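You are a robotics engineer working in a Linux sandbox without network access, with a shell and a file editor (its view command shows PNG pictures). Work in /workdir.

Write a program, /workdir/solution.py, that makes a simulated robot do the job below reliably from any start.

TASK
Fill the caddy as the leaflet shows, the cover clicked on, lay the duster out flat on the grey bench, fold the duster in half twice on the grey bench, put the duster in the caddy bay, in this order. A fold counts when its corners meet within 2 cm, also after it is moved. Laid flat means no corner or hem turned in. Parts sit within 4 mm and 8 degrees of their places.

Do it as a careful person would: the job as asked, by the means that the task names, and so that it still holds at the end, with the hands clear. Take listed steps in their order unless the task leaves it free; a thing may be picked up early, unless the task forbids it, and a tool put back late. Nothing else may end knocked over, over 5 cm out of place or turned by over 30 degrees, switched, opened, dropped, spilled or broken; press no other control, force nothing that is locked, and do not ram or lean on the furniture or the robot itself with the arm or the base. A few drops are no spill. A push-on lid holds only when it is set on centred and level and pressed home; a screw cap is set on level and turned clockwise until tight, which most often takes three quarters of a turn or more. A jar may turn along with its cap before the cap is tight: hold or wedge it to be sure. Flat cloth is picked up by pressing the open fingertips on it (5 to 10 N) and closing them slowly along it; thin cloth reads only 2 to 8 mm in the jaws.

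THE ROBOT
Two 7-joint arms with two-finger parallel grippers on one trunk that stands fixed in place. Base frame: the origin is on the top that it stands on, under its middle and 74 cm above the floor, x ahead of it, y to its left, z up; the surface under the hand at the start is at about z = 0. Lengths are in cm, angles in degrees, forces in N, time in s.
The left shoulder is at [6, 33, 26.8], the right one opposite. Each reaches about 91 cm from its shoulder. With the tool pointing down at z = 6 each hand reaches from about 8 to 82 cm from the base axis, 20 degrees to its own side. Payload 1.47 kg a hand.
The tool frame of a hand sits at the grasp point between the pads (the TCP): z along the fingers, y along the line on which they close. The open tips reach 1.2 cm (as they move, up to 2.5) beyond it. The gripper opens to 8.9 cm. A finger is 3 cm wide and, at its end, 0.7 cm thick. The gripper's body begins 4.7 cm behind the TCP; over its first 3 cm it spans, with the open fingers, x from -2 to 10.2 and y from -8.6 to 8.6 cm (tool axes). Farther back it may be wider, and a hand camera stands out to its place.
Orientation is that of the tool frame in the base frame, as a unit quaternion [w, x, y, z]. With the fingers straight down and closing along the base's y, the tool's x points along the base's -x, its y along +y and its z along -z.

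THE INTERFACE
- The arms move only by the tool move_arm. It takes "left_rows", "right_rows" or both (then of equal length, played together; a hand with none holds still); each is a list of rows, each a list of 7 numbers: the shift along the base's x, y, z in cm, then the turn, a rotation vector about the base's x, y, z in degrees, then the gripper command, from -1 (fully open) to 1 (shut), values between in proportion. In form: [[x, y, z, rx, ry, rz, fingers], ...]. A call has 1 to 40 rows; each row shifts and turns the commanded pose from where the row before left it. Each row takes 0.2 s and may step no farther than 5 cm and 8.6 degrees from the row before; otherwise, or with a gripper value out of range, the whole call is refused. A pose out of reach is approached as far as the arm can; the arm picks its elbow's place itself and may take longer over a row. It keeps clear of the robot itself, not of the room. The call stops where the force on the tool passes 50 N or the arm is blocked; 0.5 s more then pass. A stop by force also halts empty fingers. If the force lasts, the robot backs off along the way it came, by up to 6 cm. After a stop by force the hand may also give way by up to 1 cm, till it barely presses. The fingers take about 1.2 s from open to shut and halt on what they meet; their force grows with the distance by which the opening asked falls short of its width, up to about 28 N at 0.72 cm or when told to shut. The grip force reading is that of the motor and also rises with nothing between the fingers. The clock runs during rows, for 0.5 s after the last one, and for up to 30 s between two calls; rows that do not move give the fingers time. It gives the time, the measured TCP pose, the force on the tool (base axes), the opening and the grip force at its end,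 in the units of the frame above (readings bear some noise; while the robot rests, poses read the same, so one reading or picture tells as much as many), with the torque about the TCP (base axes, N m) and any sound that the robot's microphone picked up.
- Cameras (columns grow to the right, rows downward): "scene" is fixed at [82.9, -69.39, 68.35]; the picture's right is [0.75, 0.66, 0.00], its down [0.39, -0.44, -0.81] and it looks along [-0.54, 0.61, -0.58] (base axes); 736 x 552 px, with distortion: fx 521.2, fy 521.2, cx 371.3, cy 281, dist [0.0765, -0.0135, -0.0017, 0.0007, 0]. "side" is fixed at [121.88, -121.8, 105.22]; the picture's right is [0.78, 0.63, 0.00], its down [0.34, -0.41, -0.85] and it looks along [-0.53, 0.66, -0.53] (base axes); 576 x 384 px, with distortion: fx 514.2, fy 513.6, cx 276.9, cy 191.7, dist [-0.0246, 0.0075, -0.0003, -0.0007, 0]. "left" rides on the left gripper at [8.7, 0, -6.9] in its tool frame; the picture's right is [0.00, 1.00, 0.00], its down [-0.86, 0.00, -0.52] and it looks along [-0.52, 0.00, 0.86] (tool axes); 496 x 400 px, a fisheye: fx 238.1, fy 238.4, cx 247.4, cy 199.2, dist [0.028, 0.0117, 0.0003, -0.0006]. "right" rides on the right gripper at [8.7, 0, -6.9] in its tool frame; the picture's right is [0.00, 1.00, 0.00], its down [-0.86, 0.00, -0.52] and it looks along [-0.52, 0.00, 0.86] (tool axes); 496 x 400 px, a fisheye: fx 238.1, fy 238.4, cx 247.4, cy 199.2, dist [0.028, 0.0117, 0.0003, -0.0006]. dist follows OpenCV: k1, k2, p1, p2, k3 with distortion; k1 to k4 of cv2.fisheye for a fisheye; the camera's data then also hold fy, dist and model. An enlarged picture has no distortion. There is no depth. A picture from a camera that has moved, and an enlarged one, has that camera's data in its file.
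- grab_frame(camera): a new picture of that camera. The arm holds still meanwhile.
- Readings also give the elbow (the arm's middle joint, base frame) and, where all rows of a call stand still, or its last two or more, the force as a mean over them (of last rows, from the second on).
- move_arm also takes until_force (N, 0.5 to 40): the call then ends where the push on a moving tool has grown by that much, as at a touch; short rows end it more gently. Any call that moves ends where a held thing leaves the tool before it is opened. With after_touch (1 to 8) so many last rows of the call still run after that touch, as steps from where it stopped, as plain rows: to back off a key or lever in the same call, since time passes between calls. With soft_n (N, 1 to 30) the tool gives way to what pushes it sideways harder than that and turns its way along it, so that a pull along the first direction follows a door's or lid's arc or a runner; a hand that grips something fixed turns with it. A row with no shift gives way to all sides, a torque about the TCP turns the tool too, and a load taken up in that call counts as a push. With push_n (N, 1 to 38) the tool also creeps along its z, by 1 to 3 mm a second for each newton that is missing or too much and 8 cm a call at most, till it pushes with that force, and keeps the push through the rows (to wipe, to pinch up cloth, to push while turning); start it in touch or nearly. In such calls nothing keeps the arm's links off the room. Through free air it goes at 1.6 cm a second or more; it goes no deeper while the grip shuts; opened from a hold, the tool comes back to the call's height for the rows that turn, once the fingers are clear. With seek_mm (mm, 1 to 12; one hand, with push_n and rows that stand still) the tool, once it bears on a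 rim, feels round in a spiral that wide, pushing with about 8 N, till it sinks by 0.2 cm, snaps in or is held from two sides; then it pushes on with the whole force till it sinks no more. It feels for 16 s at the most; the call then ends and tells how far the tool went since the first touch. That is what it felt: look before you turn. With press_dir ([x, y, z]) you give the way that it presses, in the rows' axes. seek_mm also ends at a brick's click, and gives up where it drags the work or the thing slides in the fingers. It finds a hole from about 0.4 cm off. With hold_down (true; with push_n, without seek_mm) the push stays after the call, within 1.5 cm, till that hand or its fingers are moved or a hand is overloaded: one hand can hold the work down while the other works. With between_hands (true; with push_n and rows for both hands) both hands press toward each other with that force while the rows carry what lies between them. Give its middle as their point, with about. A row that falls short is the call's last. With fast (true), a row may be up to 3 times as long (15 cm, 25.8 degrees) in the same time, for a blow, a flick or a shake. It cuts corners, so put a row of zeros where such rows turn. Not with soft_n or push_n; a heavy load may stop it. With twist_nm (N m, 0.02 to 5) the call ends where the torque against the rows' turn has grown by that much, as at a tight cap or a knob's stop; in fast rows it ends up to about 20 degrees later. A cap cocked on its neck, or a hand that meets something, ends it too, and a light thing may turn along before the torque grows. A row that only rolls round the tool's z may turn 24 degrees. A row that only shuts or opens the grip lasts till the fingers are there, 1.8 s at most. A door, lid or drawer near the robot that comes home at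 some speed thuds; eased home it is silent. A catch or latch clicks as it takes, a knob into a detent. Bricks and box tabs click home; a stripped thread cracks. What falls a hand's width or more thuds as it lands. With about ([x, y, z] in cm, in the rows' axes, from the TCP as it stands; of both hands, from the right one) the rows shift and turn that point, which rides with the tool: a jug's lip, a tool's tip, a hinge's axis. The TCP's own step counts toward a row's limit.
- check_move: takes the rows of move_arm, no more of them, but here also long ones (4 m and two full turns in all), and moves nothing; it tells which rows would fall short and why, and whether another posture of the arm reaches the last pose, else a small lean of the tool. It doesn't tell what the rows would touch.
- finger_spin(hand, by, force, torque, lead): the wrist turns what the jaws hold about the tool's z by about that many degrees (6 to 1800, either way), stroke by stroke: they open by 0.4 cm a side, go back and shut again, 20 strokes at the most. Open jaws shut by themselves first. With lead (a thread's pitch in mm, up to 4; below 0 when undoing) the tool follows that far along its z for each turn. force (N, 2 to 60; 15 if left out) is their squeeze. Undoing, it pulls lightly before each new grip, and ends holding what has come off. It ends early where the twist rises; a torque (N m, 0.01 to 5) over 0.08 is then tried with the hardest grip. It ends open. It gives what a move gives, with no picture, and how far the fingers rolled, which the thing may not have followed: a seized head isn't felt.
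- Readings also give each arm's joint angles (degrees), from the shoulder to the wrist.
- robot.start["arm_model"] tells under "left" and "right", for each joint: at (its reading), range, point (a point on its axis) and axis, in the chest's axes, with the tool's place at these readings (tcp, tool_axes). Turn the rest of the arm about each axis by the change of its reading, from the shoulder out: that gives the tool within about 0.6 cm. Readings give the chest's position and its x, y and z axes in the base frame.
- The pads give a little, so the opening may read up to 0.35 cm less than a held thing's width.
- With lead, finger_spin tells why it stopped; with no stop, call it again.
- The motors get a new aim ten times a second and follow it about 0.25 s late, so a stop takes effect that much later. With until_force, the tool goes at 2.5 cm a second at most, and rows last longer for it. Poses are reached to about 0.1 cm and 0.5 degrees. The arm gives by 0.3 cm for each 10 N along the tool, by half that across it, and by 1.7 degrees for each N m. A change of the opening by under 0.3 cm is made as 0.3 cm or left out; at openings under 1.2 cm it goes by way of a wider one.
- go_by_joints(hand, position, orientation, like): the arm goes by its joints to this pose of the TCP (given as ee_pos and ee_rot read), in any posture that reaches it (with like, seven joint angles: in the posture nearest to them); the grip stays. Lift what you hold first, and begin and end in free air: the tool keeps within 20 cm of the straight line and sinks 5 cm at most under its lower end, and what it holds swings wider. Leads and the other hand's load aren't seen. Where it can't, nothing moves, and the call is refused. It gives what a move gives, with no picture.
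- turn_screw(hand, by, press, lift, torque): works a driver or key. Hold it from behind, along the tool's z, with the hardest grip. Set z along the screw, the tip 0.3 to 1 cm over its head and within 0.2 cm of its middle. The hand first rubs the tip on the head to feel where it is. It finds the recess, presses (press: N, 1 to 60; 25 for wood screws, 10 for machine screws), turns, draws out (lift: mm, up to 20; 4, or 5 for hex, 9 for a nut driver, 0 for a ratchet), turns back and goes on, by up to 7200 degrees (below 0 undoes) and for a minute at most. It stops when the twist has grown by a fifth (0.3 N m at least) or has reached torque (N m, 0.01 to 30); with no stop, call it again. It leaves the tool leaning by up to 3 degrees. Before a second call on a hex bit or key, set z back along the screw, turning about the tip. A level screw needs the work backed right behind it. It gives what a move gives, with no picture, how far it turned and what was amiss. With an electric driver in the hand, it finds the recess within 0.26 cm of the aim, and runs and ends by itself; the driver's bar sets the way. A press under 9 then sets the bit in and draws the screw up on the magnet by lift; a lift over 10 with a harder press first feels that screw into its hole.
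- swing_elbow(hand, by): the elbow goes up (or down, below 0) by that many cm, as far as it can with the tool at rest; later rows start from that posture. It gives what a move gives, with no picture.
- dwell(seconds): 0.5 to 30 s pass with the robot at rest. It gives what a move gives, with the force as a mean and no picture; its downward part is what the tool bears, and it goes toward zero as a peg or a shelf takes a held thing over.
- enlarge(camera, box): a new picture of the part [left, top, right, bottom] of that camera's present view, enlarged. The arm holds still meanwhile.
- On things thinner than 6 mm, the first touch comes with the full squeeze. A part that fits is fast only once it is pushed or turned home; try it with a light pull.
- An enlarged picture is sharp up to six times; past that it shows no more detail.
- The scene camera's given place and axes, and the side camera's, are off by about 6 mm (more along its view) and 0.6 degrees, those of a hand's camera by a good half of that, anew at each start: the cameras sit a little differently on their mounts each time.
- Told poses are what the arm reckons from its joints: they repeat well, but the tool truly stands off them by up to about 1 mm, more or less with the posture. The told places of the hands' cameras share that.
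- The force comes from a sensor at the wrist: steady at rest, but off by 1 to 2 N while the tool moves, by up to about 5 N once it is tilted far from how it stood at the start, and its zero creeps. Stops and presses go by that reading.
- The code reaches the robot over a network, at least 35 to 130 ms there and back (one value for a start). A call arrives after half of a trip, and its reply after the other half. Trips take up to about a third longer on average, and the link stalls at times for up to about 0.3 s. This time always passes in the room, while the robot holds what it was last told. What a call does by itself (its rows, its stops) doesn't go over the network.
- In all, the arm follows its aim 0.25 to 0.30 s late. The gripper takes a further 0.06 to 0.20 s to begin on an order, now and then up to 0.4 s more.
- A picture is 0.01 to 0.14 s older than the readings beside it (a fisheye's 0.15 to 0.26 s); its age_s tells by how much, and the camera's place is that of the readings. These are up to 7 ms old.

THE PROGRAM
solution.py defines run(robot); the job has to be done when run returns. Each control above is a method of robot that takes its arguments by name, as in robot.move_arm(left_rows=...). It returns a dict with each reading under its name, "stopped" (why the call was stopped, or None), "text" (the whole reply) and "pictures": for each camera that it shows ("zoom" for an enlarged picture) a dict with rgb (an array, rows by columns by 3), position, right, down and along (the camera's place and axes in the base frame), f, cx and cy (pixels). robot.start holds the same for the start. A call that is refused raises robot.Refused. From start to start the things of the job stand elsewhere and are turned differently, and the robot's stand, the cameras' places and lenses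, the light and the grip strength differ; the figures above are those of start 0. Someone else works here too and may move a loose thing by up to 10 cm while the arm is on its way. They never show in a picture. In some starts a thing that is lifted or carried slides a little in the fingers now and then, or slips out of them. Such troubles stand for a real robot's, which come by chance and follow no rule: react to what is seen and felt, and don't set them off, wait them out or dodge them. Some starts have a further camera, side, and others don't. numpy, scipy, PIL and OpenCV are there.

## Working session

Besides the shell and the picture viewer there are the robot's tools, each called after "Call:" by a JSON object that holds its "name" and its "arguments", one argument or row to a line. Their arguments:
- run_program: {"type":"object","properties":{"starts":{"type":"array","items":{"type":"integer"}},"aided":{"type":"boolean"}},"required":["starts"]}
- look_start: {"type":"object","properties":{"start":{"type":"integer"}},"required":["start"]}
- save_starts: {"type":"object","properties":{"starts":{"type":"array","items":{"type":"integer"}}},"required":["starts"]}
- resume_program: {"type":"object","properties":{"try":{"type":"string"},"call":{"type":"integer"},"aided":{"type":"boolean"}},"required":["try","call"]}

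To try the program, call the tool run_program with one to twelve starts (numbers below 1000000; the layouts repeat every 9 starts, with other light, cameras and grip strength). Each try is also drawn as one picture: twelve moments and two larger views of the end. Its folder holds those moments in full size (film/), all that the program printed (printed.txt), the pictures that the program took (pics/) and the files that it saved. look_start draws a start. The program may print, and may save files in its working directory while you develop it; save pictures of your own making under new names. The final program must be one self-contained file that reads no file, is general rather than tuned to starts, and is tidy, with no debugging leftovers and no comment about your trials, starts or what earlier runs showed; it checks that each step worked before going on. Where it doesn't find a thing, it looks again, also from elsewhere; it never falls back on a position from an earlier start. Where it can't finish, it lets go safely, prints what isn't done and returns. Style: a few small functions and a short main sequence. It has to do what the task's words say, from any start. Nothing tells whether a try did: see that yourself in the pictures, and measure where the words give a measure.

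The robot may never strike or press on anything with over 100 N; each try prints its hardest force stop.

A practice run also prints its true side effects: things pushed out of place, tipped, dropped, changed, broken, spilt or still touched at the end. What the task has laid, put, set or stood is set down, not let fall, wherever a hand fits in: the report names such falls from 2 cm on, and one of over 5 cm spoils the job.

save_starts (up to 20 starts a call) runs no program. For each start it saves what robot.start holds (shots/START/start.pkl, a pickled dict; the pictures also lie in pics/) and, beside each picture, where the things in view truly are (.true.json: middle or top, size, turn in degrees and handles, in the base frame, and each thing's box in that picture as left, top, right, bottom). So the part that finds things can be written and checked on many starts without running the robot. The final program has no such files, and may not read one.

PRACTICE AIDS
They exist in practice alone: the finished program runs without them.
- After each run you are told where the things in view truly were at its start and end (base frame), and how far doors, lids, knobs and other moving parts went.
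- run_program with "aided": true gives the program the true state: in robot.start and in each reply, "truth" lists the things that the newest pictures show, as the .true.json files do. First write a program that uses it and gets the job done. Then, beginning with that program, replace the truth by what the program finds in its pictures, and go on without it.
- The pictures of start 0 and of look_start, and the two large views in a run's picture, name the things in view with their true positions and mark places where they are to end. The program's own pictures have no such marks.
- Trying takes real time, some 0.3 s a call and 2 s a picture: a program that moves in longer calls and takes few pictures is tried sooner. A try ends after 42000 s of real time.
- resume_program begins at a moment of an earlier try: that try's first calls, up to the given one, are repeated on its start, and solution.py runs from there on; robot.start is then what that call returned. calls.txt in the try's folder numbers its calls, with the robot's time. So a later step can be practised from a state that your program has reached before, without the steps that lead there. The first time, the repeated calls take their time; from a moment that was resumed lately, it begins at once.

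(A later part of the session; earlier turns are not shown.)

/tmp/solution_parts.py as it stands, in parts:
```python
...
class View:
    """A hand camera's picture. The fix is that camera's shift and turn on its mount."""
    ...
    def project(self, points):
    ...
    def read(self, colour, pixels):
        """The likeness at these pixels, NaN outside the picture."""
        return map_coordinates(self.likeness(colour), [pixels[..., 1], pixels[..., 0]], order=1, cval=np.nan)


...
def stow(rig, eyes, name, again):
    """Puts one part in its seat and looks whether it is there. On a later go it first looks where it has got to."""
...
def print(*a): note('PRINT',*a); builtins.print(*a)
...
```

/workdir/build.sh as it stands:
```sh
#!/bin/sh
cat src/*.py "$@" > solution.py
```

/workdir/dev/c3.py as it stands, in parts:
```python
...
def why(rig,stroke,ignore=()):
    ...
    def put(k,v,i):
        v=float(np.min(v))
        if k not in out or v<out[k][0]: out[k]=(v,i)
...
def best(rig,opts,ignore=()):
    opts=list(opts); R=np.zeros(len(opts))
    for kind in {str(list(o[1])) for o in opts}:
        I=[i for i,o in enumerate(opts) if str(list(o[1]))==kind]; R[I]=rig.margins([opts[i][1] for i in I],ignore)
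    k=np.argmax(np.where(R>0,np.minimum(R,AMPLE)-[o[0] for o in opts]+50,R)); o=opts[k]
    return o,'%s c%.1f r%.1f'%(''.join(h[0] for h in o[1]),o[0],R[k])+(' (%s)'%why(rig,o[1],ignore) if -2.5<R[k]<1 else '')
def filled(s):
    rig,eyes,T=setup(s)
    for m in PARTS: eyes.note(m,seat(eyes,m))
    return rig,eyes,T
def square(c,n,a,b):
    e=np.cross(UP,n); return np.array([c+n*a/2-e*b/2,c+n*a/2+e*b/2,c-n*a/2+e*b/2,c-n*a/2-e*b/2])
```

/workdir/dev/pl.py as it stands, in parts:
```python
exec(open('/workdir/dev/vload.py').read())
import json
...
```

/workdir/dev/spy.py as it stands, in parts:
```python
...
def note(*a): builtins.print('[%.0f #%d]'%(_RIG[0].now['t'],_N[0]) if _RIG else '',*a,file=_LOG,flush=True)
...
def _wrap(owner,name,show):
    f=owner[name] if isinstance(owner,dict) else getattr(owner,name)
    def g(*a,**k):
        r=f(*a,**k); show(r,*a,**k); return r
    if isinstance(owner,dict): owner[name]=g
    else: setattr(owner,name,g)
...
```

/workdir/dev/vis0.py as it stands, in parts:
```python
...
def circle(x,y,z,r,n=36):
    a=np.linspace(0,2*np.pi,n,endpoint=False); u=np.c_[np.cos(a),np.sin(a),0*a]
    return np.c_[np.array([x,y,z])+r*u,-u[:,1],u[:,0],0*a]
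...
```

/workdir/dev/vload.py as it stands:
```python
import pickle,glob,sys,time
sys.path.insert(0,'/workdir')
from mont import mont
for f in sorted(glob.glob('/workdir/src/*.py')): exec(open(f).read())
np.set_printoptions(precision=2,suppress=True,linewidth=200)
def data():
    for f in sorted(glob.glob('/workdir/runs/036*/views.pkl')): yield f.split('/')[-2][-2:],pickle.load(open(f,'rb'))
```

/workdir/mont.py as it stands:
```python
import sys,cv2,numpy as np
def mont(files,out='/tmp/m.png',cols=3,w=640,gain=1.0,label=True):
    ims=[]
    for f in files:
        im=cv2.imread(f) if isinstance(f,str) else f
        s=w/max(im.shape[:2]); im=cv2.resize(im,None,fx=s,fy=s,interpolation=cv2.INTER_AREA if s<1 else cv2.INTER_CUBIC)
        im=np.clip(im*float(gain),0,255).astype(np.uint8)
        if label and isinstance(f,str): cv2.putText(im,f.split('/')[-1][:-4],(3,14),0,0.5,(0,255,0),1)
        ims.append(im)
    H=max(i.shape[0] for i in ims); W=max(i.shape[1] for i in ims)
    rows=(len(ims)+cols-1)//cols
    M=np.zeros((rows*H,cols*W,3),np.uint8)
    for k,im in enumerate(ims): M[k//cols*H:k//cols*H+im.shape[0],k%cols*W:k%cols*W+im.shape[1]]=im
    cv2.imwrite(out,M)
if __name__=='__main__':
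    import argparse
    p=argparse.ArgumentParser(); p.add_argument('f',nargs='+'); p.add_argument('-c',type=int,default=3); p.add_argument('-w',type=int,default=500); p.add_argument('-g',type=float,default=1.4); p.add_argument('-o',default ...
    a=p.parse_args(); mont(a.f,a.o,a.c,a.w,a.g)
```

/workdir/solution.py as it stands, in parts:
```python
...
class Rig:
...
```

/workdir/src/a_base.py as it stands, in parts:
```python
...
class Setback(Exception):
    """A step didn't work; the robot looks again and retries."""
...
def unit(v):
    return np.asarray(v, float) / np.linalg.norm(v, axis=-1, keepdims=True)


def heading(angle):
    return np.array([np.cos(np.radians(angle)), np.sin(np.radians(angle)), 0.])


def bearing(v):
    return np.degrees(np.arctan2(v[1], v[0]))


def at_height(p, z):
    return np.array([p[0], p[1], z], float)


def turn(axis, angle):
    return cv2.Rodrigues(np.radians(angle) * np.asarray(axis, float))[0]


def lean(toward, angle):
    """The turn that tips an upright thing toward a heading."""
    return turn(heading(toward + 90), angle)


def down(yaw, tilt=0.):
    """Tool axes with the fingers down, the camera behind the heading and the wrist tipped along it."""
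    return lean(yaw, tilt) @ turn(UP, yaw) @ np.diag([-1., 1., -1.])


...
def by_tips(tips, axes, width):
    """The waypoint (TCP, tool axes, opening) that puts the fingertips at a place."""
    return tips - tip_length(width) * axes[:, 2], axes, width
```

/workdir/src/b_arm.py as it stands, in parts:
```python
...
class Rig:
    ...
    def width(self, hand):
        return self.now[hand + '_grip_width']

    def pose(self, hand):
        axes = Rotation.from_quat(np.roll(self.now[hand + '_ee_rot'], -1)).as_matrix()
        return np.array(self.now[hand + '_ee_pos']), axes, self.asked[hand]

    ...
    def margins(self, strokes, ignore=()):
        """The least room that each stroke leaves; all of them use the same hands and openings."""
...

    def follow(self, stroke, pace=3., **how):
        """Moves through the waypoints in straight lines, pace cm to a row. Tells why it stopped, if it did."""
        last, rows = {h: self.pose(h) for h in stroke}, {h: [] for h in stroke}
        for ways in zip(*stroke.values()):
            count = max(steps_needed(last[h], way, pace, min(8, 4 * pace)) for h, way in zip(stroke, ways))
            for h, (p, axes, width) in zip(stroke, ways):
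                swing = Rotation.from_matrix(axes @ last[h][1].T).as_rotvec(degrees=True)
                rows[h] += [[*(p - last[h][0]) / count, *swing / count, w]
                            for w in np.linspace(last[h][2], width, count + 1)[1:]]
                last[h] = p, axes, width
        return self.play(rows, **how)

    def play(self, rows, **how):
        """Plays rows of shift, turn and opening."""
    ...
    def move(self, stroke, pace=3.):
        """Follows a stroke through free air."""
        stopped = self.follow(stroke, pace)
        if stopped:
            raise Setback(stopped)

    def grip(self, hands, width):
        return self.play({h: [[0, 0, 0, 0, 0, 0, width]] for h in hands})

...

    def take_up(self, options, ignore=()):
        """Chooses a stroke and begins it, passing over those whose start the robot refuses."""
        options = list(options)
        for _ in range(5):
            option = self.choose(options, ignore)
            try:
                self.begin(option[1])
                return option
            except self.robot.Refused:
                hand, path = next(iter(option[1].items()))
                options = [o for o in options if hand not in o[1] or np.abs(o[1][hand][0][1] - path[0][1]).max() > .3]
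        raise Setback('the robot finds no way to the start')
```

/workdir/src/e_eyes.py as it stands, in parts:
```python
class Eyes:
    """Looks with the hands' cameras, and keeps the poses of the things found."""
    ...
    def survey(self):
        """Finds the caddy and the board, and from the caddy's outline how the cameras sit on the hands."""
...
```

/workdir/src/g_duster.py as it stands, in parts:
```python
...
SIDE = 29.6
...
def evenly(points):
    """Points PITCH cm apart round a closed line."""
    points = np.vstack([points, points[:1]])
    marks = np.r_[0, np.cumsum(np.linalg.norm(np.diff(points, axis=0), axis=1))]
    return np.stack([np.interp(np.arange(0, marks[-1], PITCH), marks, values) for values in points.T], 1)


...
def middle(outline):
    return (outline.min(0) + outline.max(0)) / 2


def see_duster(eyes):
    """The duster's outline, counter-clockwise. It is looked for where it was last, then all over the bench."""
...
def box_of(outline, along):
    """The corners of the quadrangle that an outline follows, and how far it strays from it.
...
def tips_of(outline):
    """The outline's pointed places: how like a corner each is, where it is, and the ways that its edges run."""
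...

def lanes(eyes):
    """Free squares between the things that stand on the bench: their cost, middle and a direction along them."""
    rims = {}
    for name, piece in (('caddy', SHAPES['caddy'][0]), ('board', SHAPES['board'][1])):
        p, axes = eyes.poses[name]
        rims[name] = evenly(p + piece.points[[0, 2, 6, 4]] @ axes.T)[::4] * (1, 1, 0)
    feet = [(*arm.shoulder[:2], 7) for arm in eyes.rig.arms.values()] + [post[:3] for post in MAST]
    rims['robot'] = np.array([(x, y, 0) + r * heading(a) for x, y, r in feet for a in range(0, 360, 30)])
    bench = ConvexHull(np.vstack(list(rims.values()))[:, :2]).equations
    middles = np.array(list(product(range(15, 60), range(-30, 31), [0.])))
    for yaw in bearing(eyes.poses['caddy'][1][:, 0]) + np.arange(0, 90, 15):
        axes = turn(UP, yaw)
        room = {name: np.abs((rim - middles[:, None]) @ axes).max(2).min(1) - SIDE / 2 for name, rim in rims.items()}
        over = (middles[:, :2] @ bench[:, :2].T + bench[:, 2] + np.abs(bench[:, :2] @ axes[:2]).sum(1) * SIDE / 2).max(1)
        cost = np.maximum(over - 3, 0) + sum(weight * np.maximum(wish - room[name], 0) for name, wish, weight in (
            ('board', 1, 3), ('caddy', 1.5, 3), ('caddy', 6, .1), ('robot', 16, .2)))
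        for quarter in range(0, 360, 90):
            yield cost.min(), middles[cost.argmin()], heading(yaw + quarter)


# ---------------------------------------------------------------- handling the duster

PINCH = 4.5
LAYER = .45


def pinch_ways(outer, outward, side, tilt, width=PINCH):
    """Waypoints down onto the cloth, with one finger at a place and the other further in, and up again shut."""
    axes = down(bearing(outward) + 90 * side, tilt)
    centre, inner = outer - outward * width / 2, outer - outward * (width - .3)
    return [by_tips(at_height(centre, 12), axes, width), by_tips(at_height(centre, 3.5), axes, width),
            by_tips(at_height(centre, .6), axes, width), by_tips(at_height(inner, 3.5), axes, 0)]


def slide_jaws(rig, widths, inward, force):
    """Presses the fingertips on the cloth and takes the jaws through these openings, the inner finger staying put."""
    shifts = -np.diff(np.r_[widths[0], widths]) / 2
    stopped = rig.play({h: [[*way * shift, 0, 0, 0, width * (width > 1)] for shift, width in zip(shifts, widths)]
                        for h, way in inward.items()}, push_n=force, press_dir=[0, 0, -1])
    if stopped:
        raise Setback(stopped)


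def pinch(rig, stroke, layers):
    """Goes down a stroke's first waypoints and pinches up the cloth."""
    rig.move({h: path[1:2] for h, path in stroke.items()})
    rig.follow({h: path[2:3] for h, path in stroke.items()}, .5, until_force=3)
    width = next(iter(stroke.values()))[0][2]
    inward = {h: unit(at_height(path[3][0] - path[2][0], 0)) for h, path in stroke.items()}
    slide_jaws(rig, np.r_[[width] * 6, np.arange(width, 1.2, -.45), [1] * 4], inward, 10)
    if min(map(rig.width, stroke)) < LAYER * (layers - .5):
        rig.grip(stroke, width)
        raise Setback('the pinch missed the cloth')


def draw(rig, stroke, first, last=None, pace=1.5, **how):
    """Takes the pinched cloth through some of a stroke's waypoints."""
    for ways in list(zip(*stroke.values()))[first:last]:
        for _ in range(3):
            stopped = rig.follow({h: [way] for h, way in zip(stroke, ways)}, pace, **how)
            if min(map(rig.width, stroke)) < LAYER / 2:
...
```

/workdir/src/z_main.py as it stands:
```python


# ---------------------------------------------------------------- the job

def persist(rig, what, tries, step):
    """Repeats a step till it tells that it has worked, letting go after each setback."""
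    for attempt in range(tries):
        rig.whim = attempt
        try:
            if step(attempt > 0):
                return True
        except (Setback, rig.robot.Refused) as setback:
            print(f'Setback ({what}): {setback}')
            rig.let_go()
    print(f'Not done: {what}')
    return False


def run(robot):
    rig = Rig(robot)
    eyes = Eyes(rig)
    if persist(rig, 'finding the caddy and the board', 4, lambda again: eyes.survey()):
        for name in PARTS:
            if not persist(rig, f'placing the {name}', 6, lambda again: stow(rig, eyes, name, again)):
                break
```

```bash
cd /workdir
python3 - <<'E'
s=open('src/b_arm.py').read()
s=s.replace('''    def follow(self, stroke, pace=3., **how):''','''    def pairs(self, paths):
        """Options for both hands, made of the (cost, path) options that suit each hand best by itself."""
        best = []
        for hand in HANDS:
            room = self.margins([{hand: path} for _, path in paths[hand]])
            order = np.argsort([cost for cost, _ in paths[hand]] - np.minimum(room, AMPLE))
            best.append([paths[hand][k] for k in order if room[k] > 0][:20])
        return [(left[0] + right[0], {'left': left[1], 'right': right[1]}) for left, right in product(*best)]

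    def follow(self, stroke, pace=3., **how):''').replace("\n\n\n\n    def take_up","\n\n    def take_up")
open('src/b_arm.py','w').write(s)
s=open('src/g_duster.py').read()
a=s.index("def lanes(")
open('src/g_duster.py','w').write(s[:a]+'''def lanes(eyes):
    """Free squares between the things on the bench: their cost, their middle and the direction away from the robot."""
    rims = {}
    for name, piece in (('caddy', SHAPES['caddy'][0]), ('board', SHAPES['board'][1])):
        p, axes = eyes.poses[name]
        rims[name] = evenly(p + piece.points[[0, 2, 6, 4]] @ axes.T)[::4] * (1, 1, 0)
    feet = [(*arm.shoulder[:2], 7) for arm in eyes.rig.arms.values()] + [post[:3] for post in MAST]
    rims['robot'] = np.array([(x, y, 0) + r * heading(a) for x, y, r in feet for a in range(0, 360, 30)])
    bench = ConvexHull(np.vstack(list(rims.values()))[:, :2]).equations
    middles = np.array(list(product(range(15, 60), range(-30, 31), [0.])))
    for yaw in bearing(eyes.poses['caddy'][1][:, 0]) + np.arange(0, 360, 7.5):
        if heading(yaw)[0] < .45:
            continue
        axes = turn(UP, yaw)
        room = {name: np.abs((rim - middles[:, None]) @ axes).max(2).min(1) - SIDE / 2 for name, rim in rims.items()}
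        over = (middles[:, :2] @ bench[:, :2].T + bench[:, 2] + np.abs(bench[:, :2] @ axes[:2]).sum(1) * SIDE / 2).max(1)
        cost = np.maximum(over - 3, 0) + sum(weight * np.maximum(wish - room[name], 0) for name, wish, weight in (
            ('board', 1, 3), ('caddy', 1.5, 3), ('caddy', 6, .1), ('robot', 16, .3)))
        yield cost.min(), middles[cost.argmin()], heading(yaw)
''')
open('src/h_fold.py','w').write('''

# ---------------------------------------------------------------- handling the duster

PINCH = 4.5
LAYER = .45
HOLDS = list(product((1, -1), (0, -12, 12, -24, 24)))


def across(outward, side, tilt):
    """Tool axes that close along a direction, with the camera on one side or the other."""
    return down(bearing(outward) + 90 * side, tilt)


def pinch_ways(outer, outward, side, tilt, width=PINCH):
    """Four waypoints: down onto the cloth with one finger at a place and the other further in, and up again shut."""
    axes = across(outward, side, tilt)
    return [by_tips(outer - inside * outward + z * UP, axes, opening) for inside, z, opening in
            ((9, 18, width), (width / 2, 5, width), (width / 2, .5, width), (width - .3, 3.5, 0))]


def flip_ways(end, ahead, axes):
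    """Five waypoints: down to a place with the wrist leading, and away, so that the pinched hem flips flat."""
    return [by_tips(end + far * ahead + z * UP, lean(bearing(ahead), roll) @ axes, width) for far, z, roll, width in
            ((-3.3, 7, 45, 0), (0, 3, 45, 0), (-.8, 3.8, 45, 3.2), (3, 7, 45, 3.2), (2, 15, 25, 3.2))]


def pinch(rig, stroke, layers):
    """Presses the fingertips on the cloth and closes them along it, the inner finger staying put."""
    rig.move({h: path[1:2] for h, path in stroke.items()})
    rig.follow({h: path[2:3] for h, path in stroke.items()}, .5, until_force=3)
    opening = next(iter(stroke.values()))[0][2]
    widths = np.r_[[opening] * 6, np.arange(opening, 1.2, -.45), [.5] * 4]
    shifts = -np.diff(np.r_[opening, widths]) / 2
    inward = {h: unit(at_height(path[0][0] - path[1][0], 0)) for h, path in stroke.items()}
    rig.play({h: [[*way * shift, 0, 0, 0, width * (width > 1)] for shift, width in zip(shifts, widths)]
              for h, way in inward.items()}, push_n=10, press_dir=[0, 0, -1])
    if any(not LAYER * (layers - .5) < rig.width(h) < 3 for h in stroke):
        rig.grip(stroke, opening)
        raise Setback('the pinch missed the cloth')


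def draw(rig, stroke, first, last, pace=1.5, **how):
    """Takes the pinched cloth through some of a stroke's waypoints."""
    for ways in list(zip(*stroke.values()))[first:last]:
        for _ in range(3):
            stopped = rig.follow({h: [way] for h, way in zip(stroke, ways)}, pace, **how)
            if min(map(rig.width, stroke)) < LAYER / 2:
                raise Setback('the duster slipped out')
            if 'left the tool' not in str(stopped):
                break
        if stopped and not how:
            raise Setback(stopped)


def lay(rig, stroke, first):
    """Takes the cloth through the rest of a stroke, whose last three waypoints let go of it."""
    draw(rig, stroke, first, -3)
    rig.move({h: path[-3:-2] for h, path in stroke.items()}, .4)
    rig.move({h: path[-2:] for h, path in stroke.items()}, 2)


def spreads(eyes, grips):
    """The strokes that could hang the duster up by two grips, stretch it and trail it onto a free square."""
    half = min(np.linalg.norm(np.subtract(*[outer - PINCH * outward for outer, outward in grips])) / 2, 12.5)
    for (cost, place, ahead), order in product(sorted(lanes(eyes), key=lambda lane: lane[0])[:3], (1, -1)):
        paths = {hand: [] for hand in HANDS}
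        for hand, sign, (outer, outward) in zip(HANDS, (1, -1), grips[::order]):
            end, aside = place + 11 * ahead, sign * np.cross(UP, ahead)
            for (side, tilt), hold, roll in product(HOLDS, HOLDS, (20, 45)):
                axes = across(-ahead, *hold)
                path = pinch_ways(outer, outward, side, tilt)
                path += [by_tips(outer - PINCH * outward + 12 * UP + 3 * ahead, path[0][1], 0)]
                path += [by_tips(end - back * ahead + wide * aside + z * UP, lean(bearing(ahead), roll) @ axes, 0)
                         for back, wide, z in ((22, half, 32), (22, 14, 32), (30, 14, 27.5), (22, 14, 22.5))]
                twist = Rotation.from_matrix(axes @ path[0][1].T).magnitude()
                if twist < 2.6:
                    paths[hand].append((twist / 2 + (hold[0] != side) + (abs(tilt) + abs(hold[1])) / 40,
                                        path + flip_ways(end + 14 * aside, ahead, axes)))
        for extra, stroke in eyes.rig.pairs(paths):
            yield cost + extra, stroke, place, ahead


def spread(rig, eyes, grips):
    """Lifts the duster by two grips, pulls it taut between them and lays it out. Tells in which direction."""
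    _, stroke, place, ahead = rig.take_up(spreads(eyes, grips))
    pinch(rig, stroke, 1)
    eyes.duster = place
    draw(rig, stroke, 3, 6, 2.5)
    draw(rig, stroke, 6, 7, .4, until_force=2)
    span = rig.pose('left')[0] - rig.pose('right')[0] - stroke['left'][6][0] + stroke['right'][6][0]
    slack = span / 2 - .3 * np.cross(UP, ahead)
    lay(rig, {h: [(p + sign * slack, *rest) for p, *rest in stroke[h]] for h, sign in zip(HANDS, (1, -1))}, 7)
    return ahead


def fold_paths(corners, share, short):
    """The (cost, path) options for a hand that folds a quadrangle's third side onto its first, some way along it."""
    start, end = corners[3] + share * (corners[2] - corners[3]), corners[0] + share * (corners[1] - corners[0])
    ahead = unit(end - start)
    for (side, tilt), later in product(HOLDS, (0, -12, 12)):
        axes = across(-ahead, side, tilt + later)
        path = pinch_ways(start + .5 * ahead, -ahead, side, tilt)
        path += [by_tips(start + far * ahead + z * UP, lean(bearing(ahead), roll) @ axes, 0)
                 for far, z, roll in ((8.6, 7, 15), (15.6, 9.5, 35))]
        yield abs(tilt) / 25 + abs(later) / 8, path + flip_ways(end - short * ahead, ahead, axes)


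def first_folds(rig, corners):
    for inset, order in product((.1, .2), (1, -1)):
        shares = (inset, 1 - inset)[::order]
        for option in rig.pairs({h: list(fold_paths(corners, share, 4.2)) for h, share in zip(HANDS, shares)}):
            yield *option, unit(corners[0] - corners[3])


def second_folds(corners):
    for hand, (cost, path) in product(HANDS, fold_paths(corners, .5, 4.4)):
        yield cost, {hand: path}, unit(corners[0] - corners[3])


def fold(rig, options, layers):
    """Makes one of the folds on offer and tells in which direction it went."""
    _, stroke, ahead = rig.take_up(options)
    pinch(rig, stroke, layers)
    lay(rig, stroke, 3)
    return ahead


def shelvings(eyes, corners):
    """The strokes that could take the folded duster by its first side and trail it into the bay."""
    outward = np.cross(unit(corners[1] - corners[0]), UP)
    outer, depth = corners[:2].mean(0) - 2 * outward, (corners[0] - corners[3]) @ outward
    p, axes = eyes.poses['caddy']
    for hand, (side, tilt), quarter in product(HANDS, HOLDS[:3] + HOLDS[5:8], range(0, 360, 90)):
        ahead = axes @ heading(quarter)
        path, end = pinch_ways(outer, outward, side, tilt, 6.5), p + axes @ (4, 0, .6) + (depth / 2 - 5) * ahead
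        path += [by_tips(outer - 12 * outward + z * UP, path[0][1], 0) for z in (11, 26)]
        path += [by_tips(end - back * ahead + z * UP, across(ahead, side, tilt), width) for back, z, width in
                 ((11, 26, 0), (11, 12, 0), (7, 8.5, 0), (3, 4.5, 0), (0, 1.8, 0), (0, 1.9, 5.5), (0, 7, 5.5), (3, 15, 5.5))]
        yield abs(tilt) / 12, {hand: path}


def shelve(rig, eyes, corners):
    _, stroke = rig.take_up(shelvings(eyes, corners), ignore=['caddy'])
    pinch(rig, stroke, 4)
    eyes.duster = eyes.poses['caddy'][0] + eyes.poses['caddy'][1] @ (4, 0, 0)
    lay(rig, stroke, 3)
''')
s=open('dev/c3.py').read()
s=s.replace("opts=list(opts); R=np.zeros(len(opts))","opts=list(opts); R=np.zeros(len(opts))\n    if not opts: return None,'NONE'")
open('dev/c3.py','w').write(s)
E
cat > /tmp/c4.py <<'E'
exec(open('/workdir/dev/c3.py').read())
for s in map(int,sys.argv[1:]):
    rig,eyes,T=filled(s); L=sorted(lanes(eyes),key=lambda l:l[0])
    print('layout',s,['%.1f %d,%d %d'%(c,*p[:2],bearing(n)) for c,p,n in L[:3]])
    C=np.array(T['duster']['own_corners'])*(1,1,0); e=unit(C[3]-C[2]); t0=time.time(); m=np.cross(UP,e)
    o,t=best(rig,spreads(eyes,[(C[2],m),(C[3],m)])); print(' spread1',o and round(bearing(o[3])),t,'%.0fs'%(time.time()-t0))
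    c,n=o[2:] if o else L[0][1:]; S=square(c,n,SIDE-1,SIDE-3)
    o,t=best(rig,spreads(eyes,[(S[2],-n),(S[3],-n)])); print(' spread2',o and round(bearing(o[3])),t)
    c,m=o[2:] if o else L[0][1:]
    print('  fold1',round(bearing(m)),best(rig,first_folds(rig,square(c,m,SIDE,SIDE)))[1])
    for j in (90,-90):
        m2=turn(UP,j)@m; print('      fold2',round(bearing(m2)),best(rig,second_folds(square(c+m*7.3,m2,SIDE,15)))[1],'| shelve',best(rig,shelvings(eyes,square(c+m*7.3+m2*7,-m,15,15.5)),['caddy'])[1])
E
(python3 /tmp/c4.py 1 2 > /tmp/o1 & python3 /tmp/c4.py 3 8 > /tmp/o2; wait); cat /tmp/o1 /tmp/o2
```

```text
layout 1 ['2.0 35,3 0', '2.4 33,2 7', '3.4 34,4 -7']
 spread1 0 lr c2.7 r0.1 (arms 0.1@4 lcove 1.3@2 lbott 1.7@2) 8s
 spread2 0 lr c2.4 r2.3
  fold1 0 lr c0.5 r2.8
      fold2 90 l c0.5 r0.6 (leras 0.6@8 lblac 1.3@7 loran 3.0@7) | shelve l c0.0 r2.1
      fold2 -90 r c0.0 r3.5 | shelve l c0.0 r2.1
layout 2 ['2.8 31,9 -59', '2.8 31,9 30', '2.8 32,9 37']
 spread1 None NONE 4s
 spread2 None NONE
  fold1 -60 lr c0.5 r1.2
      fold2 30 l c0.5 r2.2 | shelve l c0.0 r3.1
      fold2 -150 l c0.0 r1.6 | shelve l c0.0 r3.3
layout 3 ['3.0 35,7 -45', '3.0 29,13 45', '4.5 32,10 37']
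 spread1 None NONE 4s
 spread2 None NONE
  fold1 -45 lr c2.9 r0.2 (arms 0.2@9 rwr 1.2@2 lstr 2.1@9)
      fold2 45 l c2.5 r-0.3 (leras -0.3@7 lblac 1.3@8 loran 1.9@7) | shelve l c1.0 r2.6
      fold2 -135 l c0.5 r1.2 | shelve l c0.0 r3.3
layout 8 ['2.5 34,10 -7', '2.6 35,10 0', '3.2 33,11 7']
 spread1 -8 lr c3.4 r0.4 (arms 0.4@2 lj4 0.8@2 lcove 1.1@2) 7s
 spread2 -8 lr c3.3 r1.2
  fold1 -8 lr c1.0 r1.6
      fold2 82 l c0.5 r3.5 | shelve l c0.0 r3.8
      fold2 -98 l c0.0 r4.4 | shelve l c0.0 r3.2
```

```bash
cd /workdir && cat > /tmp/c6.py <<'E'
exec(open('/workdir/dev/c3.py').read())
for s in (2,3):
    rig,eyes,T=filled(s); L=sorted(lanes(eyes),key=lambda l:l[0]); c,n=L[0][1:]; S=square(c,n,SIDE-1,SIDE-3)
    got=[]
    rig.pairs=lambda paths:(got.append(paths),[])[1]
    list(spreads(eyes,[(S[2],-n),(S[3],-n)]))
    for paths in got[::2]:
        for h in HANDS:
            if not paths[h]: print(h,'empty'); continue
            R=rig.margins([{h:p} for _,p in paths[h]])
            for k in np.argsort(-R)[:2]: print(s,h,paths[h][k][1][8][0].round(),'%.1f'%paths[h][k][0],why(rig,{h:paths[h][k][1]}))
E
python3 /tmp/c6.py
```

```text
2 left [38. 24. 24.] 0.8 lcove 2.9@3 lbeh 3.0@7 lbott 3.5@3
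2 left [38. 24. 24.] 0.4 lstr 1.7@12 lcove 2.9@3 lelz 3.2@12
2 right [14. 10. 24.] 0.0 arms -0.4@7 rmiss -0.4@13 rbeh 0.3@13
2 right [14. 10. 24.] 0.4 arms -0.4@7 rbeh 0.7@13 rj4 3.5@13
2 left [16. 16. 24.] 2.1 lcove -1.1@10 lbeh -1.0@7 lbott -0.8@10
2 left [16. 16. 24.] 2.4 lcove -1.1@10 lbott -0.8@10 lbeh -0.8@7
2 right [29. -8. 25.] 1.1 rmiss -6.0@12 rstr -5.4@13 relz -2.4@13
2 right [30. -8. 24.] 2.4 rmiss -6.3@12 rstr -5.4@13 relz -2.2@11
2 left [16. 14. 24.] 1.8 lbeh -1.1@7 lmiss -0.4@2 lcove 0.4@10
2 left [17. 14. 24.] 2.1 lcove -1.1@11 lbott -0.7@11 lmiss -0.4@2
2 right [34. -9. 24.] 2.1 rmiss -7.6@12 rstr -4.5@10 relz -4.2@10
2 right [34. -9. 24.] 3.0 rmiss -8.7@12 relz -3.0@10 rstr -3.0@10
3 left [37. 23. 25.] 1.2 lstr -0.9@12 lbeh -0.1@7 lelz 0.1@12
3 left [38. 23. 24.] 1.2 lstr -0.9@12 lelz 0.1@12 lj4 2.6@1
3 right [19.  4. 24.] 0.6 rlow 5.2@10 rbeh 5.6@6 rmast 6.3@2
3 right [18.  5. 25.] 0.6 rlow 5.2@10 rbeh 6.2@6 rmast 6.3@2
3 left [13. 16. 24.] 2.7 lbeh -0.3@7 lcove 1.1@3 lbott 1.5@3
3 left [13. 16. 24.] 3.0 lbeh -0.4@7 lcove -0.4@3 lbott 0.0@3
3 right [33. -4. 24.] 2.1 rmiss -10.6@12 relz -4.5@10 rstr -4.4@9
3 right [33. -4. 24.] 3.1 rmiss -10.6@12 relz -4.5@10 rstr -4.4@9
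3 left [16. 14. 25.] 1.3 lbott -0.9@10 lcove -0.7@12 lbeh -0.5@7
3 left [17. 15. 24.] 2.0 lbott -0.9@10 lcove -0.7@12 lbeh 1.2@7
3 right [33. -7. 24.] 2.2 rmiss -9.6@12 rstr -3.9@9 relz -3.6@10
3 right [33. -7. 24.] 2.5 rmiss -9.6@12 rstr -3.9@9 relz -3.6@10
```

```bash
cd /workdir && python3 - <<'E'
s=open('src/h_fold.py').read()
s=s.replace("LAYER = .45\n","LAYER = .45\nROLL = 35\nSHORT = (4.2, 4.4)\n")
s=s.replace("((-3.3, 7, 45, 0), (0, 3, 45, 0), (-.8, 3.8, 45, 3.2), (3, 7, 45, 3.2), (2, 15, 25, 3.2))","((-3.3, 7, ROLL, 0), (0, 3, ROLL, 0), (-.9, 3.7, ROLL, 3.2), (2, 7.5, ROLL, 3.2), (2, 15, 15, 3.2))")
s=s.replace("((8.6, 7, 15), (15.6, 9.5, 35))","((8.6, 7, ROLL / 3), (15.6, 9.5, ROLL * .8))").replace("share, 4.2)","share, SHORT[0])").replace(".5, 4.4)",".5, SHORT[1])")
s=s.replace("""    for (cost, place, ahead), order in product(sorted(lanes(eyes), key=lambda lane: lane[0])[:3], (1, -1)):
""","""    found = 0
    for (cost, place, ahead), order in product(sorted(lanes(eyes), key=lambda lane: lane[0])[:10], (1, -1)):
""").replace("""        for extra, stroke in eyes.rig.pairs(paths):
            yield cost + extra, stroke, place, ahead
""","""        options = [(cost + extra, stroke, place, ahead) for extra, stroke in eyes.rig.pairs(paths)]
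        yield from options
        found += len(options)
        if found > 1000:
            return
""").replace("((22, half, 32), (22, 14, 32), (30, 14, 27.5), (22, 14, 22.5))","((21, half, 32), (21, 13.7, 32), (28.5, 13.7, 27), (21, 13.7, 22.5))").replace("end + 14 * aside","end + 13.7 * aside")
open('src/h_fold.py','w').write(s)
E
(python3 /tmp/c4.py 1 2 > /tmp/o1 & python3 /tmp/c4.py 3 8 > /tmp/o2; wait); cat /tmp/o1 /tmp/o2
```

```text
layout 1 ['2.0 35,3 0', '2.4 33,2 7', '3.4 34,4 -7']
 spread1 0 lr c2.7 r0.1 (arms 0.1@4 lcove 1.3@2 lbott 1.7@2) 6s
 spread2 0 lr c2.4 r2.3
  fold1 0 lr c0.5 r2.8
      fold2 90 l c0.5 r1.9 | shelve l c0.0 r2.1
      fold2 -90 r c0.0 r3.5 | shelve l c0.0 r2.1
layout 2 ['2.8 31,9 -59', '2.8 31,9 30', '2.8 32,9 37']
 spread1 -60 lr c3.7 r0.6 (rbeh 0.6@13 arms 0.9@5 rmast 2.3@3) 8s
 spread2 -60 lr c3.2 r2.6
  fold1 -60 lr c0.0 r1.5
      fold2 30 l c0.5 r2.9 | shelve l c0.0 r3.1
      fold2 -150 l c0.0 r2.8 | shelve l c0.0 r3.3
layout 3 ['3.0 35,7 -45', '3.0 29,13 45', '4.5 32,10 37']
 spread1 -45 lr c4.1 r1.2 7s
 spread2 -45 lr c3.4 r2.5
  fold1 -45 lr c0.5 r2.6
      fold2 45 l c0.5 r1.1 | shelve l c1.0 r2.6
      fold2 -135 l c0.0 r2.1 | shelve l c0.0 r3.3
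layout 8 ['2.5 34,10 -7', '2.6 35,10 0', '3.2 33,11 7']
 spread1 -8 lr c3.4 r0.4 (arms 0.4@2 lj4 0.8@2 lcove 1.1@2) 5s
 spread2 -8 lr c3.3 r1.2
  fold1 -8 lr c1.0 r1.6
      fold2 82 l c0.0 r3.3 | shelve l c0.0 r3.8
      fold2 -98 l c0.0 r4.4 | shelve l c0.0 r3.2
```

```bash
cd /workdir && cat >> src/h_fold.py <<'E'


def grip_pairs(rig, outline):
    """Pairs of grips on the outline, those likeliest to be the two ends of a hem first."""
    rated = []
    for ends in combinations(tips_of(outline), 2):
        (one, here, _), (other, there, _) = ends
        length, way = np.linalg.norm(there - here), unit(there - here)
        straight = np.linalg.norm(np.linspace(here, there, 20)[:, None] - outline, axis=2).min(1).max() < 2
        grips = []
        for _, place, ways in ends:
            along, aside = sorted(ways, key=lambda edge: abs(edge @ way))
            grips.append((place + .5 * along + 1.5 * aside, -along))
        if 14 < length < SIDE + 2:
            rated.append((one + other + 2 * (straight and length > SIDE - 3) - (here + there)[0] / 100
                          + rig.chance.random() * rig.whim / 4, grips))
    return [grips for _, grips in sorted(rated, key=lambda pair: -pair[0])]


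def open_out(rig, eyes, outline):
    for grips in grip_pairs(rig, outline):
        options = list(spreads(eyes, grips))
        if options:
            return spread(rig, eyes, options)
    raise Setback('no grip on the duster is in reach')


def tend_duster(rig, eyes, folds):
    """Looks at the duster and takes it one step further; folds lists the directions of those made so far."""
    outline = see_duster(eyes)
    corners, stray = box_of(outline, folds[0] if folds else heading(0))
    deep, wide = np.linalg.norm(corners[[1, 0, 0, 3]] - corners[[2, 3, 1, 2]], axis=1).reshape(2, 2)
    p, axes = eyes.poses['caddy']
    if len(folds) == 2 and np.abs((outline - p) @ axes - (4, 0, 0)).max() < 10:
        return True
    if stray > 1.5 or np.abs(deep - (SIDE, 15.2, 15.2)[len(folds)]).max() > 1.5 or np.abs(wide - (SIDE, SIDE, 15.5)[len(folds)]).max() > 1.5:
        folds.clear()
        open_out(rig, eyes, outline)
    elif not folds:
        folds.append(fold(rig, first_folds(rig, corners), 1))
    elif len(folds) == 1:
        folds.append(fold(rig, [option for k in (1, 3) for option in second_folds(np.roll(corners, k, 0))], 2))
    else:
        shelve(rig, eyes, np.roll(corners, 2, 0))
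    return False
E
python3 - <<'E'
s=open('src/h_fold.py').read()
s=s.replace('''def spread(rig, eyes, grips):
    """Lifts the duster by two grips, pulls it taut between them and lays it out. Tells in which direction."""
    _, stroke, place, ahead = rig.take_up(spreads(eyes, grips))''','''def spread(rig, eyes, options):
    """Lifts the duster with both hands, pulls it taut between them and lays it out."""
    _, stroke, place, ahead = rig.take_up(options)''').replace("zip(HANDS, (1, -1))}, 7)\n    return ahead\n","zip(HANDS, (1, -1))}, 7)\n")
open('src/h_fold.py','w').write(s)
s=open('src/z_main.py').read()
a=s.index("def run(")
s=s[:a]+'''def fill_caddy(rig, eyes):
    return (persist(rig, 'finding the caddy and the board', 4, lambda again: eyes.survey())
            and all(persist(rig, f'placing the {name}', 6, lambda again: stow(rig, eyes, name, again)) for name in PARTS))


def run(robot):
    rig = Rig(robot)
    eyes, folds = Eyes(rig), []
    if fill_caddy(rig, eyes):
        persist(rig, 'folding and stowing the duster', STEPS, lambda again: tend_duster(rig, eyes, folds))
STEPS = 30
'''
open('src/z_main.py','w').write(s)
E
cat > dev/cspy.py <<'E'

# ---- dev cloth spy
_P={}
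def _truth():
    for t in _RIG[0].robot.last.get('truth') or []:
        if t['name']=='duster': return t
def _rel(t):
    c=np.array(t['own_corners']); D=np.linalg.norm(c[:,None,:2]-c[:,:2],axis=2)
    return 'open %.2f top %.1f '%(t['lies_open'],t['top_z'])+str(c.round(1).tolist()).replace(' ','')+' d '+str(np.sort(D[np.triu_indices(4,1)]).round(1))
def _saw(r,eyes):
    t=_truth(); _VIEWS[-1]['outline']=r
    note('SEE',t and _rel(t))
_wrap(globals(),'see_duster',_saw)
_wrap(globals(),'box_of',lambda r,*a:note('BOX',str(r[0][:,:2].round(1).tolist()).replace(' ',''),'stray %.1f'%r[1]))
for _n in ('spread','fold','shelve'): _wrap(globals(),_n,lambda r,*a,n=_n:note('DID',n))
_gp=grip_pairs
def grip_pairs(rig,outline):
    G=_gp(rig,outline); t=_truth()
    if t:
        C=np.array(t['own_corners'])*(1,1,0)
        who=lambda p:'c%d:%.1f'%(np.linalg.norm(C-p,axis=1).argmin(),np.linalg.norm(C-p,axis=1).min())
        note('TIPS',*['%.1f %s'%(s,who(p)) for s,p,_ in tips_of(outline)])
        if _P.pop('cheat',0):
            e=unit(C[3]-C[2]); m=np.cross(UP,e); G=[[(C[2]-.5*m+1.5*e,m),(C[3]-.5*m-1.5*e,m)]]+G
        note('GRIPS',*[who(g[0][0])+'/'+who(g[1][0]) for g in G[:4]])
    return G
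def resume_from(path):
    def fill(rig,eyes):
        D=pickle.load(open(path,'rb'))
        for v in D: eyes.fix[v['hand']][:]=v['fix']
        for n,p in D[-1]['poses'].items(): eyes.note(n,p)
        return True
    globals()['fill_caddy']=fill
E
tail -1 runs/040_start32/calls.txt runs/040_start47/calls.txt 2>/dev/null || (tail -n1 runs/040_start32/calls.txt; tail -n1 runs/040_start47/calls.txt)
echo "resume_from('/workdir/runs/040_start32/views.pkl'); _P['cheat']=1; STEPS=7" > /tmp/x.py; ./build.sh dev/spy.py dev/cspy.py /tmp/x.py; python3 -c "exec(open('solution.py').read().replace(\"open('log.txt','w')\",'None'))"
```

```text
210 404.2 s enlarge
155 304.3 s enlarge
```

Call:
{"name": "resume_program", "arguments": {
  "try": "040_start32",
  "call": 210,
  "aided": true
}}

```text
start 32: the program ran to its end; ended at 783 s after 181 calls; force stops 1, the hardest at 56 N; side effects: none; picture: runs/047_start32/film.png
truly, at the start (base frame, cm): pump bottle middle [32.1, -33.4, 6.6], turned 84.0 degrees; slim black marker middle [33.4, -21.5, 6.9], turned 84.0 degrees; slim orange marker middle [32.8, -26.9, 6.9], turned 84.0 degrees; red eraser middle [43.0, -25.5, 2.5], turned 84.0 degrees; pump cover middle [41.9, -35.4, 2.6], turned 84.0 degrees; duster middle [27.4, 2.8, 2.0], its own corners [[36.1, 7.5, 0.3], [35.7, -2.5, 0.4], [17.6, -3.1, 0.3], [26.1, 14.9, 0.6]], 29% lying open; grey bench top [12.6, -2.0, 0.0], turned -90.0 degrees; caddy bay top [37.6, 39.0, 0.6], turned 90.0 degrees; small parts board middle [37.6, -29.0, 1.9], turned 84.0 degrees; cleaning caddy middle [37.6, 35.0, 2.0], turned 90.0 degrees
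truly, at the end (base frame, cm): pump bottle middle [30.4, 24.4, 6.3], turned 106.0 degrees; slim black marker middle [35.9, 22.0, 6.2], turned 102.0 degrees; slim orange marker middle [36.0, 26.3, 6.2], turned 92.0 degrees; red eraser middle [42.8, 24.2, 2.2], turned -1.0 degrees; pump cover middle [30.4, 24.4, 10.8], turned 74.0 degrees; duster middle [45.7, 0.0, 0.8], its own corners [[41.1, 14.2, 0.4], [39.8, 15.3, 0.9], [36.7, -14.2, 0.3], [39.1, -14.3, 0.3]], 53% lying open; grey bench top [12.6, -2.0, 0.0], turned -90.0 degrees; caddy bay top [37.5, 38.3, 0.6], turned 89.0 degrees; small parts board middle [37.7, -29.2, 1.9], turned 85.0 degrees; cleaning caddy middle [37.4, 34.3, 2.0], turned 89.0 degrees
Setback (folding and stowing the duster): no safe way for the arms
Setback (folding and stowing the duster): stopped in row 3 (right hand): the force on the tool passed its limit at 56 N (the readings are from after the stop) (hand on the other arm); the commanded pose is now the measured one
Not done: folding and stowing the duster
```

```bash
cd /workdir; d=$(ls -d runs/* | tail -1); cut -c1-230 $d/log.txt | grep -v "until_force': 3"
```

```text
[420 #12] SEE open 0.29 top 6.4 [[36.1,7.5,0.3],[35.7,-2.5,0.4],[17.6,-3.1,0.3],[26.1,14.9,0.6]] d [10.  12.4 18.1 19.9 19.9 21.3]
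[420 #12] BOX [[34.7,-14.5],[36.0,6.7],[26.0,13.4],[14.3,1.1]] stray 12.0
[420 #12] TIPS -0.4 c1:0.3 -0.4 c0:0.9 -0.9 c3:0.2 -0.3 c2:0.2 -1.1 c2:6.7
[420 #12] GRIPS c2:1.6/c3:1.6 c0:1.3/c2:1.6 c1:1.9/c2:1.6 c3:2.1/c2:1.6
[420 #12] PRINT Setback (folding and stowing the duster): no safe way for the arms
[439 #21] SEE open 0.29 top 6.4 [[36.1,7.5,0.3],[35.7,-2.5,0.4],[17.6,-3.1,0.3],[26.1,14.9,0.6]] d [10.  12.4 18.1 19.9 19.9 21.3]
[439 #21] BOX [[34.4,-14.5],[36.1,6.5],[25.9,13.2],[14.4,1.0]] stray 12.1
[439 #21] TIPS -0.3 c1:0.3 -0.6 c0:1.3 -1.0 c3:0.4 -2.6 c2:5.9 -0.2 c2:0.3 -1.3 c2:6.7
[439 #21] GRIPS c1:1.8/c2:1.6 c0:1.5/c2:1.6 c3:2.2/c2:1.7 c1:1.8/c3:2.2
[439 #21] chose 4.70 ['left', 'right'] room [2.12]
[459 #28]   move_arm {'push_n': 10, 'press_dir': [0, 0, -1]} l [35.21  2.31  3.07] F[-0.6 -1.4 10.5] w0.9 r [17.83  1.92  2.77] F[ 0.  -3.7 11.1] w0.7 
[469 #32]   move_arm {'until_force': 2} l [27.88  8.12 33.84] F[  2.5 -11.3  -1. ] w0.83 r [25.97 -6.56 34.65] F[-2.8 10.6 -0.4] w0.64 stopped in row 3 (left hand): the force on the tool changed 
[481 #38]   move_arm {} l [50.34  8.03  7.71] F[ 1.5 -0.1  1.5] w3.2 r [48.4  -6.41  8.46] F[-0.2 -2.5  0. ] w3.2 stopped in row 3 (right hand): the force on the tool passed 
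[482 #38] PRINT Setback (folding and stowing the duster): stopped in row 3 (right hand): the force on the tool passed its limit at 56 N (the readings are from after the stop) (hand on the other arm); the commanded pose is now the 
[496 #47] SEE open 0.52 top 3.8 [[46.2,-0.1,0.3],[49.0,14.8,0.2],[49.5,-12.6,0.3],[28.9,-8.9,0.4]] d [12.9 15.2 19.4 20.9 27.4 31.1]
[496 #47] BOX [[53.5,-12.8],[50.6,16.2],[38.2,12.8],[27.8,-11.1]] stray 6.6
[496 #47] TIPS -0.5 c2:3.4 -0.3 c1:2.0 -1.2 c1:3.3 -2.6 c0:9.7 -0.4 c3:0.1
[496 #47] GRIPS c2:3.4/c1:1.4 c2:2.1/c3:1.7 c1:3.4/c3:1.6 c2:3.4/c1:3.4
[496 #47] chose 3.58 ['left', 'right'] room [4.84]
[511 #54]   move_arm {'push_n': 10, 'press_dir': [0, 0, -1]} l [46.53 13.45  3.04] F[2.3 1.1 9.6] w1.02 r [ 48.51 -10.66   2.92] F[ 0.8 -0.9 10.9] w1.02 
[522 #58]   move_arm {'until_force': 2} l [28.   13.   33.69] F[-0.4 -0.5 -0.5] w0.93 r [ 27.48 -12.75  33.66] F[ 0.6 -0.2 -0.5] w0.99 stopped in row 4 (left hand): the force on the tool changed 
[535 #64] DID spread
[564 #78] SEE open 0.76 top 2.8 [[31.2,13.4,0.3],[45.9,14.6,0.3],[45.3,-14.5,0.3],[28.0,-15.3,0.4]] d [14.7 17.3 28.9 29.1 31.3 34.8]
[564 #78] BOX [[50.2,-14.5],[50.5,14.9],[27.2,13.9],[27.7,-15.3]] stray 2.4
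[564 #78] TIPS -0.5 c2:4.7 -0.1 c1:4.4 -0.6 c0:1.6 -0.5 c3:0.2
[564 #78] GRIPS c0:1.5/c3:1.7 c2:4.5/c1:4.2 c1:2.9/c0:0.1 c2:3.2/c3:1.6
[564 #78] chose 1.79 ['left', 'right'] room [3.49]
[578 #86]   move_arm {'push_n': 10, 'press_dir': [0, 0, -1]} l [34.41 12.57  2.97] F[-2.3 -0.2  9.4] w1.02 r [ 32.83 -13.49   2.77] F[-3.  -1.1  9.6] w0.45 
[588 #90]   move_arm {'until_force': 2} l [27.99 14.18 33.57] F[-0.3 -1.3 -0.8] w0.99 r [ 27.4  -13.3   33.64] F[ 0.5  0.2 -0.4] w0.38 stopped in row 4 (left hand): the force on the tool changed 
[603 #96] DID spread
[630 #109] SEE open 0.85 top 2.6 [[44.5,14.3,1.0],[26.7,17.6,0.3],[22.4,-11.9,0.3],[46.1,-15.0,2.6]] d [18.1 23.9 29.3 29.8 34.3 37.9]
[630 #109] BOX [[48.3,-14.9],[49.1,14.2],[26.4,17.6],[22.0,-11.5]] stray 0.4
[630 #109] TIPS -0.2 c3:2.3 -0.2 c0:4.9 -0.6 c1:0.2 -0.3 c2:0.2
[630 #109] GRIPS c1:1.7/c2:1.8 c3:2.6/c0:4.5 c3:1.2/c2:1.7 c0:3.4/c1:1.6
[630 #109] chose 2.17 ['left', 'right'] room [2.95]
[645 #116]   move_arm {'push_n': 10, 'press_dir': [0, 0, -1]} l [31.08 14.74  2.96] F[-2.3 -0.4  9.1] w0.45 r [ 27.46 -10.45   2.74] F[-1.7 -1.1  8.2] w0.45 
[654 #120]   move_arm {'until_force': 2} l [28.   13.57 33.65] F[-0.7 -0.9 -1.2] w0.38 r [ 27.43 -13.23  33.67] F[ 0.4 -0.4 -0.8] w0.45 stopped in row 4 (left hand): the force on the tool changed 
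[668 #126] DID spread
[692 #138] SEE open 0.99 top 0.7 [[22.6,14.7,0.3],[52.3,14.2,0.5],[51.9,-15.1,0.3],[22.2,-15.1,0.3]] d [29.3 29.7 29.7 29.8 41.8 42. ]
[692 #138] BOX [[51.6,-15.1],[51.9,14.2],[22.3,14.8],[22.0,-14.8]] stray 0.4
[692 #138] chose 0.57 ['left', 'right'] room [3.36]
[711 #146]   move_arm {'push_n': 10, 'press_dir': [0, 0, -1]} l [26.99  8.6   2.79] F[-2.7 -0.4  8.5] w0.45 r [26.85 -8.76  2.75] F[-2.8 -1.   9.1] w0.45 
[726 #153] DID fold
[745 #163] SEE open 0.47 top 4.2 [[46.5,14.3,2.0],[51.9,14.3,0.5],[51.6,-15.2,0.3],[47.9,-14.6,4.2]] d [ 3.7  5.4 28.9 29.2 29.5 29.9]
[745 #163] BOX [[51.4,-15.2],[51.6,14.3],[38.0,14.3],[38.0,-15.0]] stray 0.3
[745 #163] TIPS -0.5 c2:0.4 -0.4 c1:0.3 -0.7 c0:8.2 -0.4 c3:9.7
[745 #163] GRIPS c0:7.9/c3:9.3 c2:1.7/c1:1.8
[745 #163] chose 1.86 ['left', 'right'] room [3.19]
[759 #171]   move_arm {'push_n': 10, 'press_dir': [0, 0, -1]} l [43.12 12.61  3.12] F[-3.7 -0.5  9.8] w0.9 r [ 42.91 -13.34   3.05] F[-2.4  1.1  9.1] w0.9 
[769 #175]   move_arm {'until_force': 2} l [28.02 13.27 33.71] F[-0.8 -0.4 -0.6] w0.7 r [ 27.39 -13.47  33.66] F[ 0.3 -1.1 -0.5] w0.77 stopped in row 3 (left hand): the force on the tool changed 
[783 #181] DID spread
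[783 #181] PRINT Not done: folding and stowing the duster
[783 #181] END real 1250
```

```bash
cd /workdir && cat > dev/cv.py <<'E'
# python3 dev/cv.py RUNDIR [first last] : the first view of each look at the duster, with outline and true corners
exec(open('/workdir/dev/vload.py').read())
ims=[]
for d in sys.argv[1].split(','):
  D=pickle.load(open(glob.glob('/workdir/runs/'+d)[0]+'/views.pkl','rb')); I=[i for i,v in enumerate(D) if 'outline' in v]
  for i in (I if len(sys.argv)<3 else eval('I[%s]'%sys.argv[2])):
    v=D[i-2]; V=View(v['pic'],v['hand'],v['fix']); o=D[i]['outline']; c=middle(o)
    a=np.arange(-20,20,.1); G=np.stack(np.meshgrid(c[0]-a,c[1]-a,[.4],indexing='ij'),-1)[:,:,0]; P=V.project(G).astype(np.float32)
    im=np.clip(cv2.remap(V.rgb,P[...,0],P[...,1],cv2.INTER_CUBIC)[...,::-1]*(125/np.median(V.rgb)),0,255).astype(np.uint8).copy()
    px=lambda q:(int((c[1]-q[1]+20)*10),int((c[0]-q[0]+20)*10))
    for q in o[::3]: cv2.circle(im,px(q),0,(255,0,0),2)
    for t in D[i]['truth'] or []:
        if t['name']=='duster':
            for k,q in enumerate(t['own_corners']): cv2.circle(im,px(q),3,(0,0,255),-1); cv2.putText(im,str(k),px(q),0,.6,(0,0,200),2)
    cv2.putText(im,d[-2:]+' #%d'%D[i]['n'],(5,15),0,.5,(0,255,0)); ims.append(im)
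mont(ims,cols=min(len(ims),int(sys.argv[3]) if len(sys.argv)>3 else 4),w=int(sys.argv[4]) if len(sys.argv)>4 else 340)
E
python3 dev/cv.py 047_start32; grep "at the end" -c runs/047_start32/printed.txt; grep -h "fit 2 \['caddy" runs/040_start32/log.txt | cut -c1-90
```

```text
0
[143 #76] fit 2 ['caddy'] [-0.13  0.02  0.  ] 0.66
[207 #110] fit 2 ['caddy'] [0.08 0.02 0.  ] 0.60
[260 #139] fit 2 ['caddy'] [ 0.06 -0.04 -0.  ] 0.64
[320 #162] fit 2 ['caddy'] [-0.03 -0.64 -0.  ] 0.68
[365 #186] fit 2 ['caddy'] [-0.12  0.03  0.  ] 0.58
[404 #210] fit 2 ['caddy'] [-0.06 -0.    0.  ] 0.70
```

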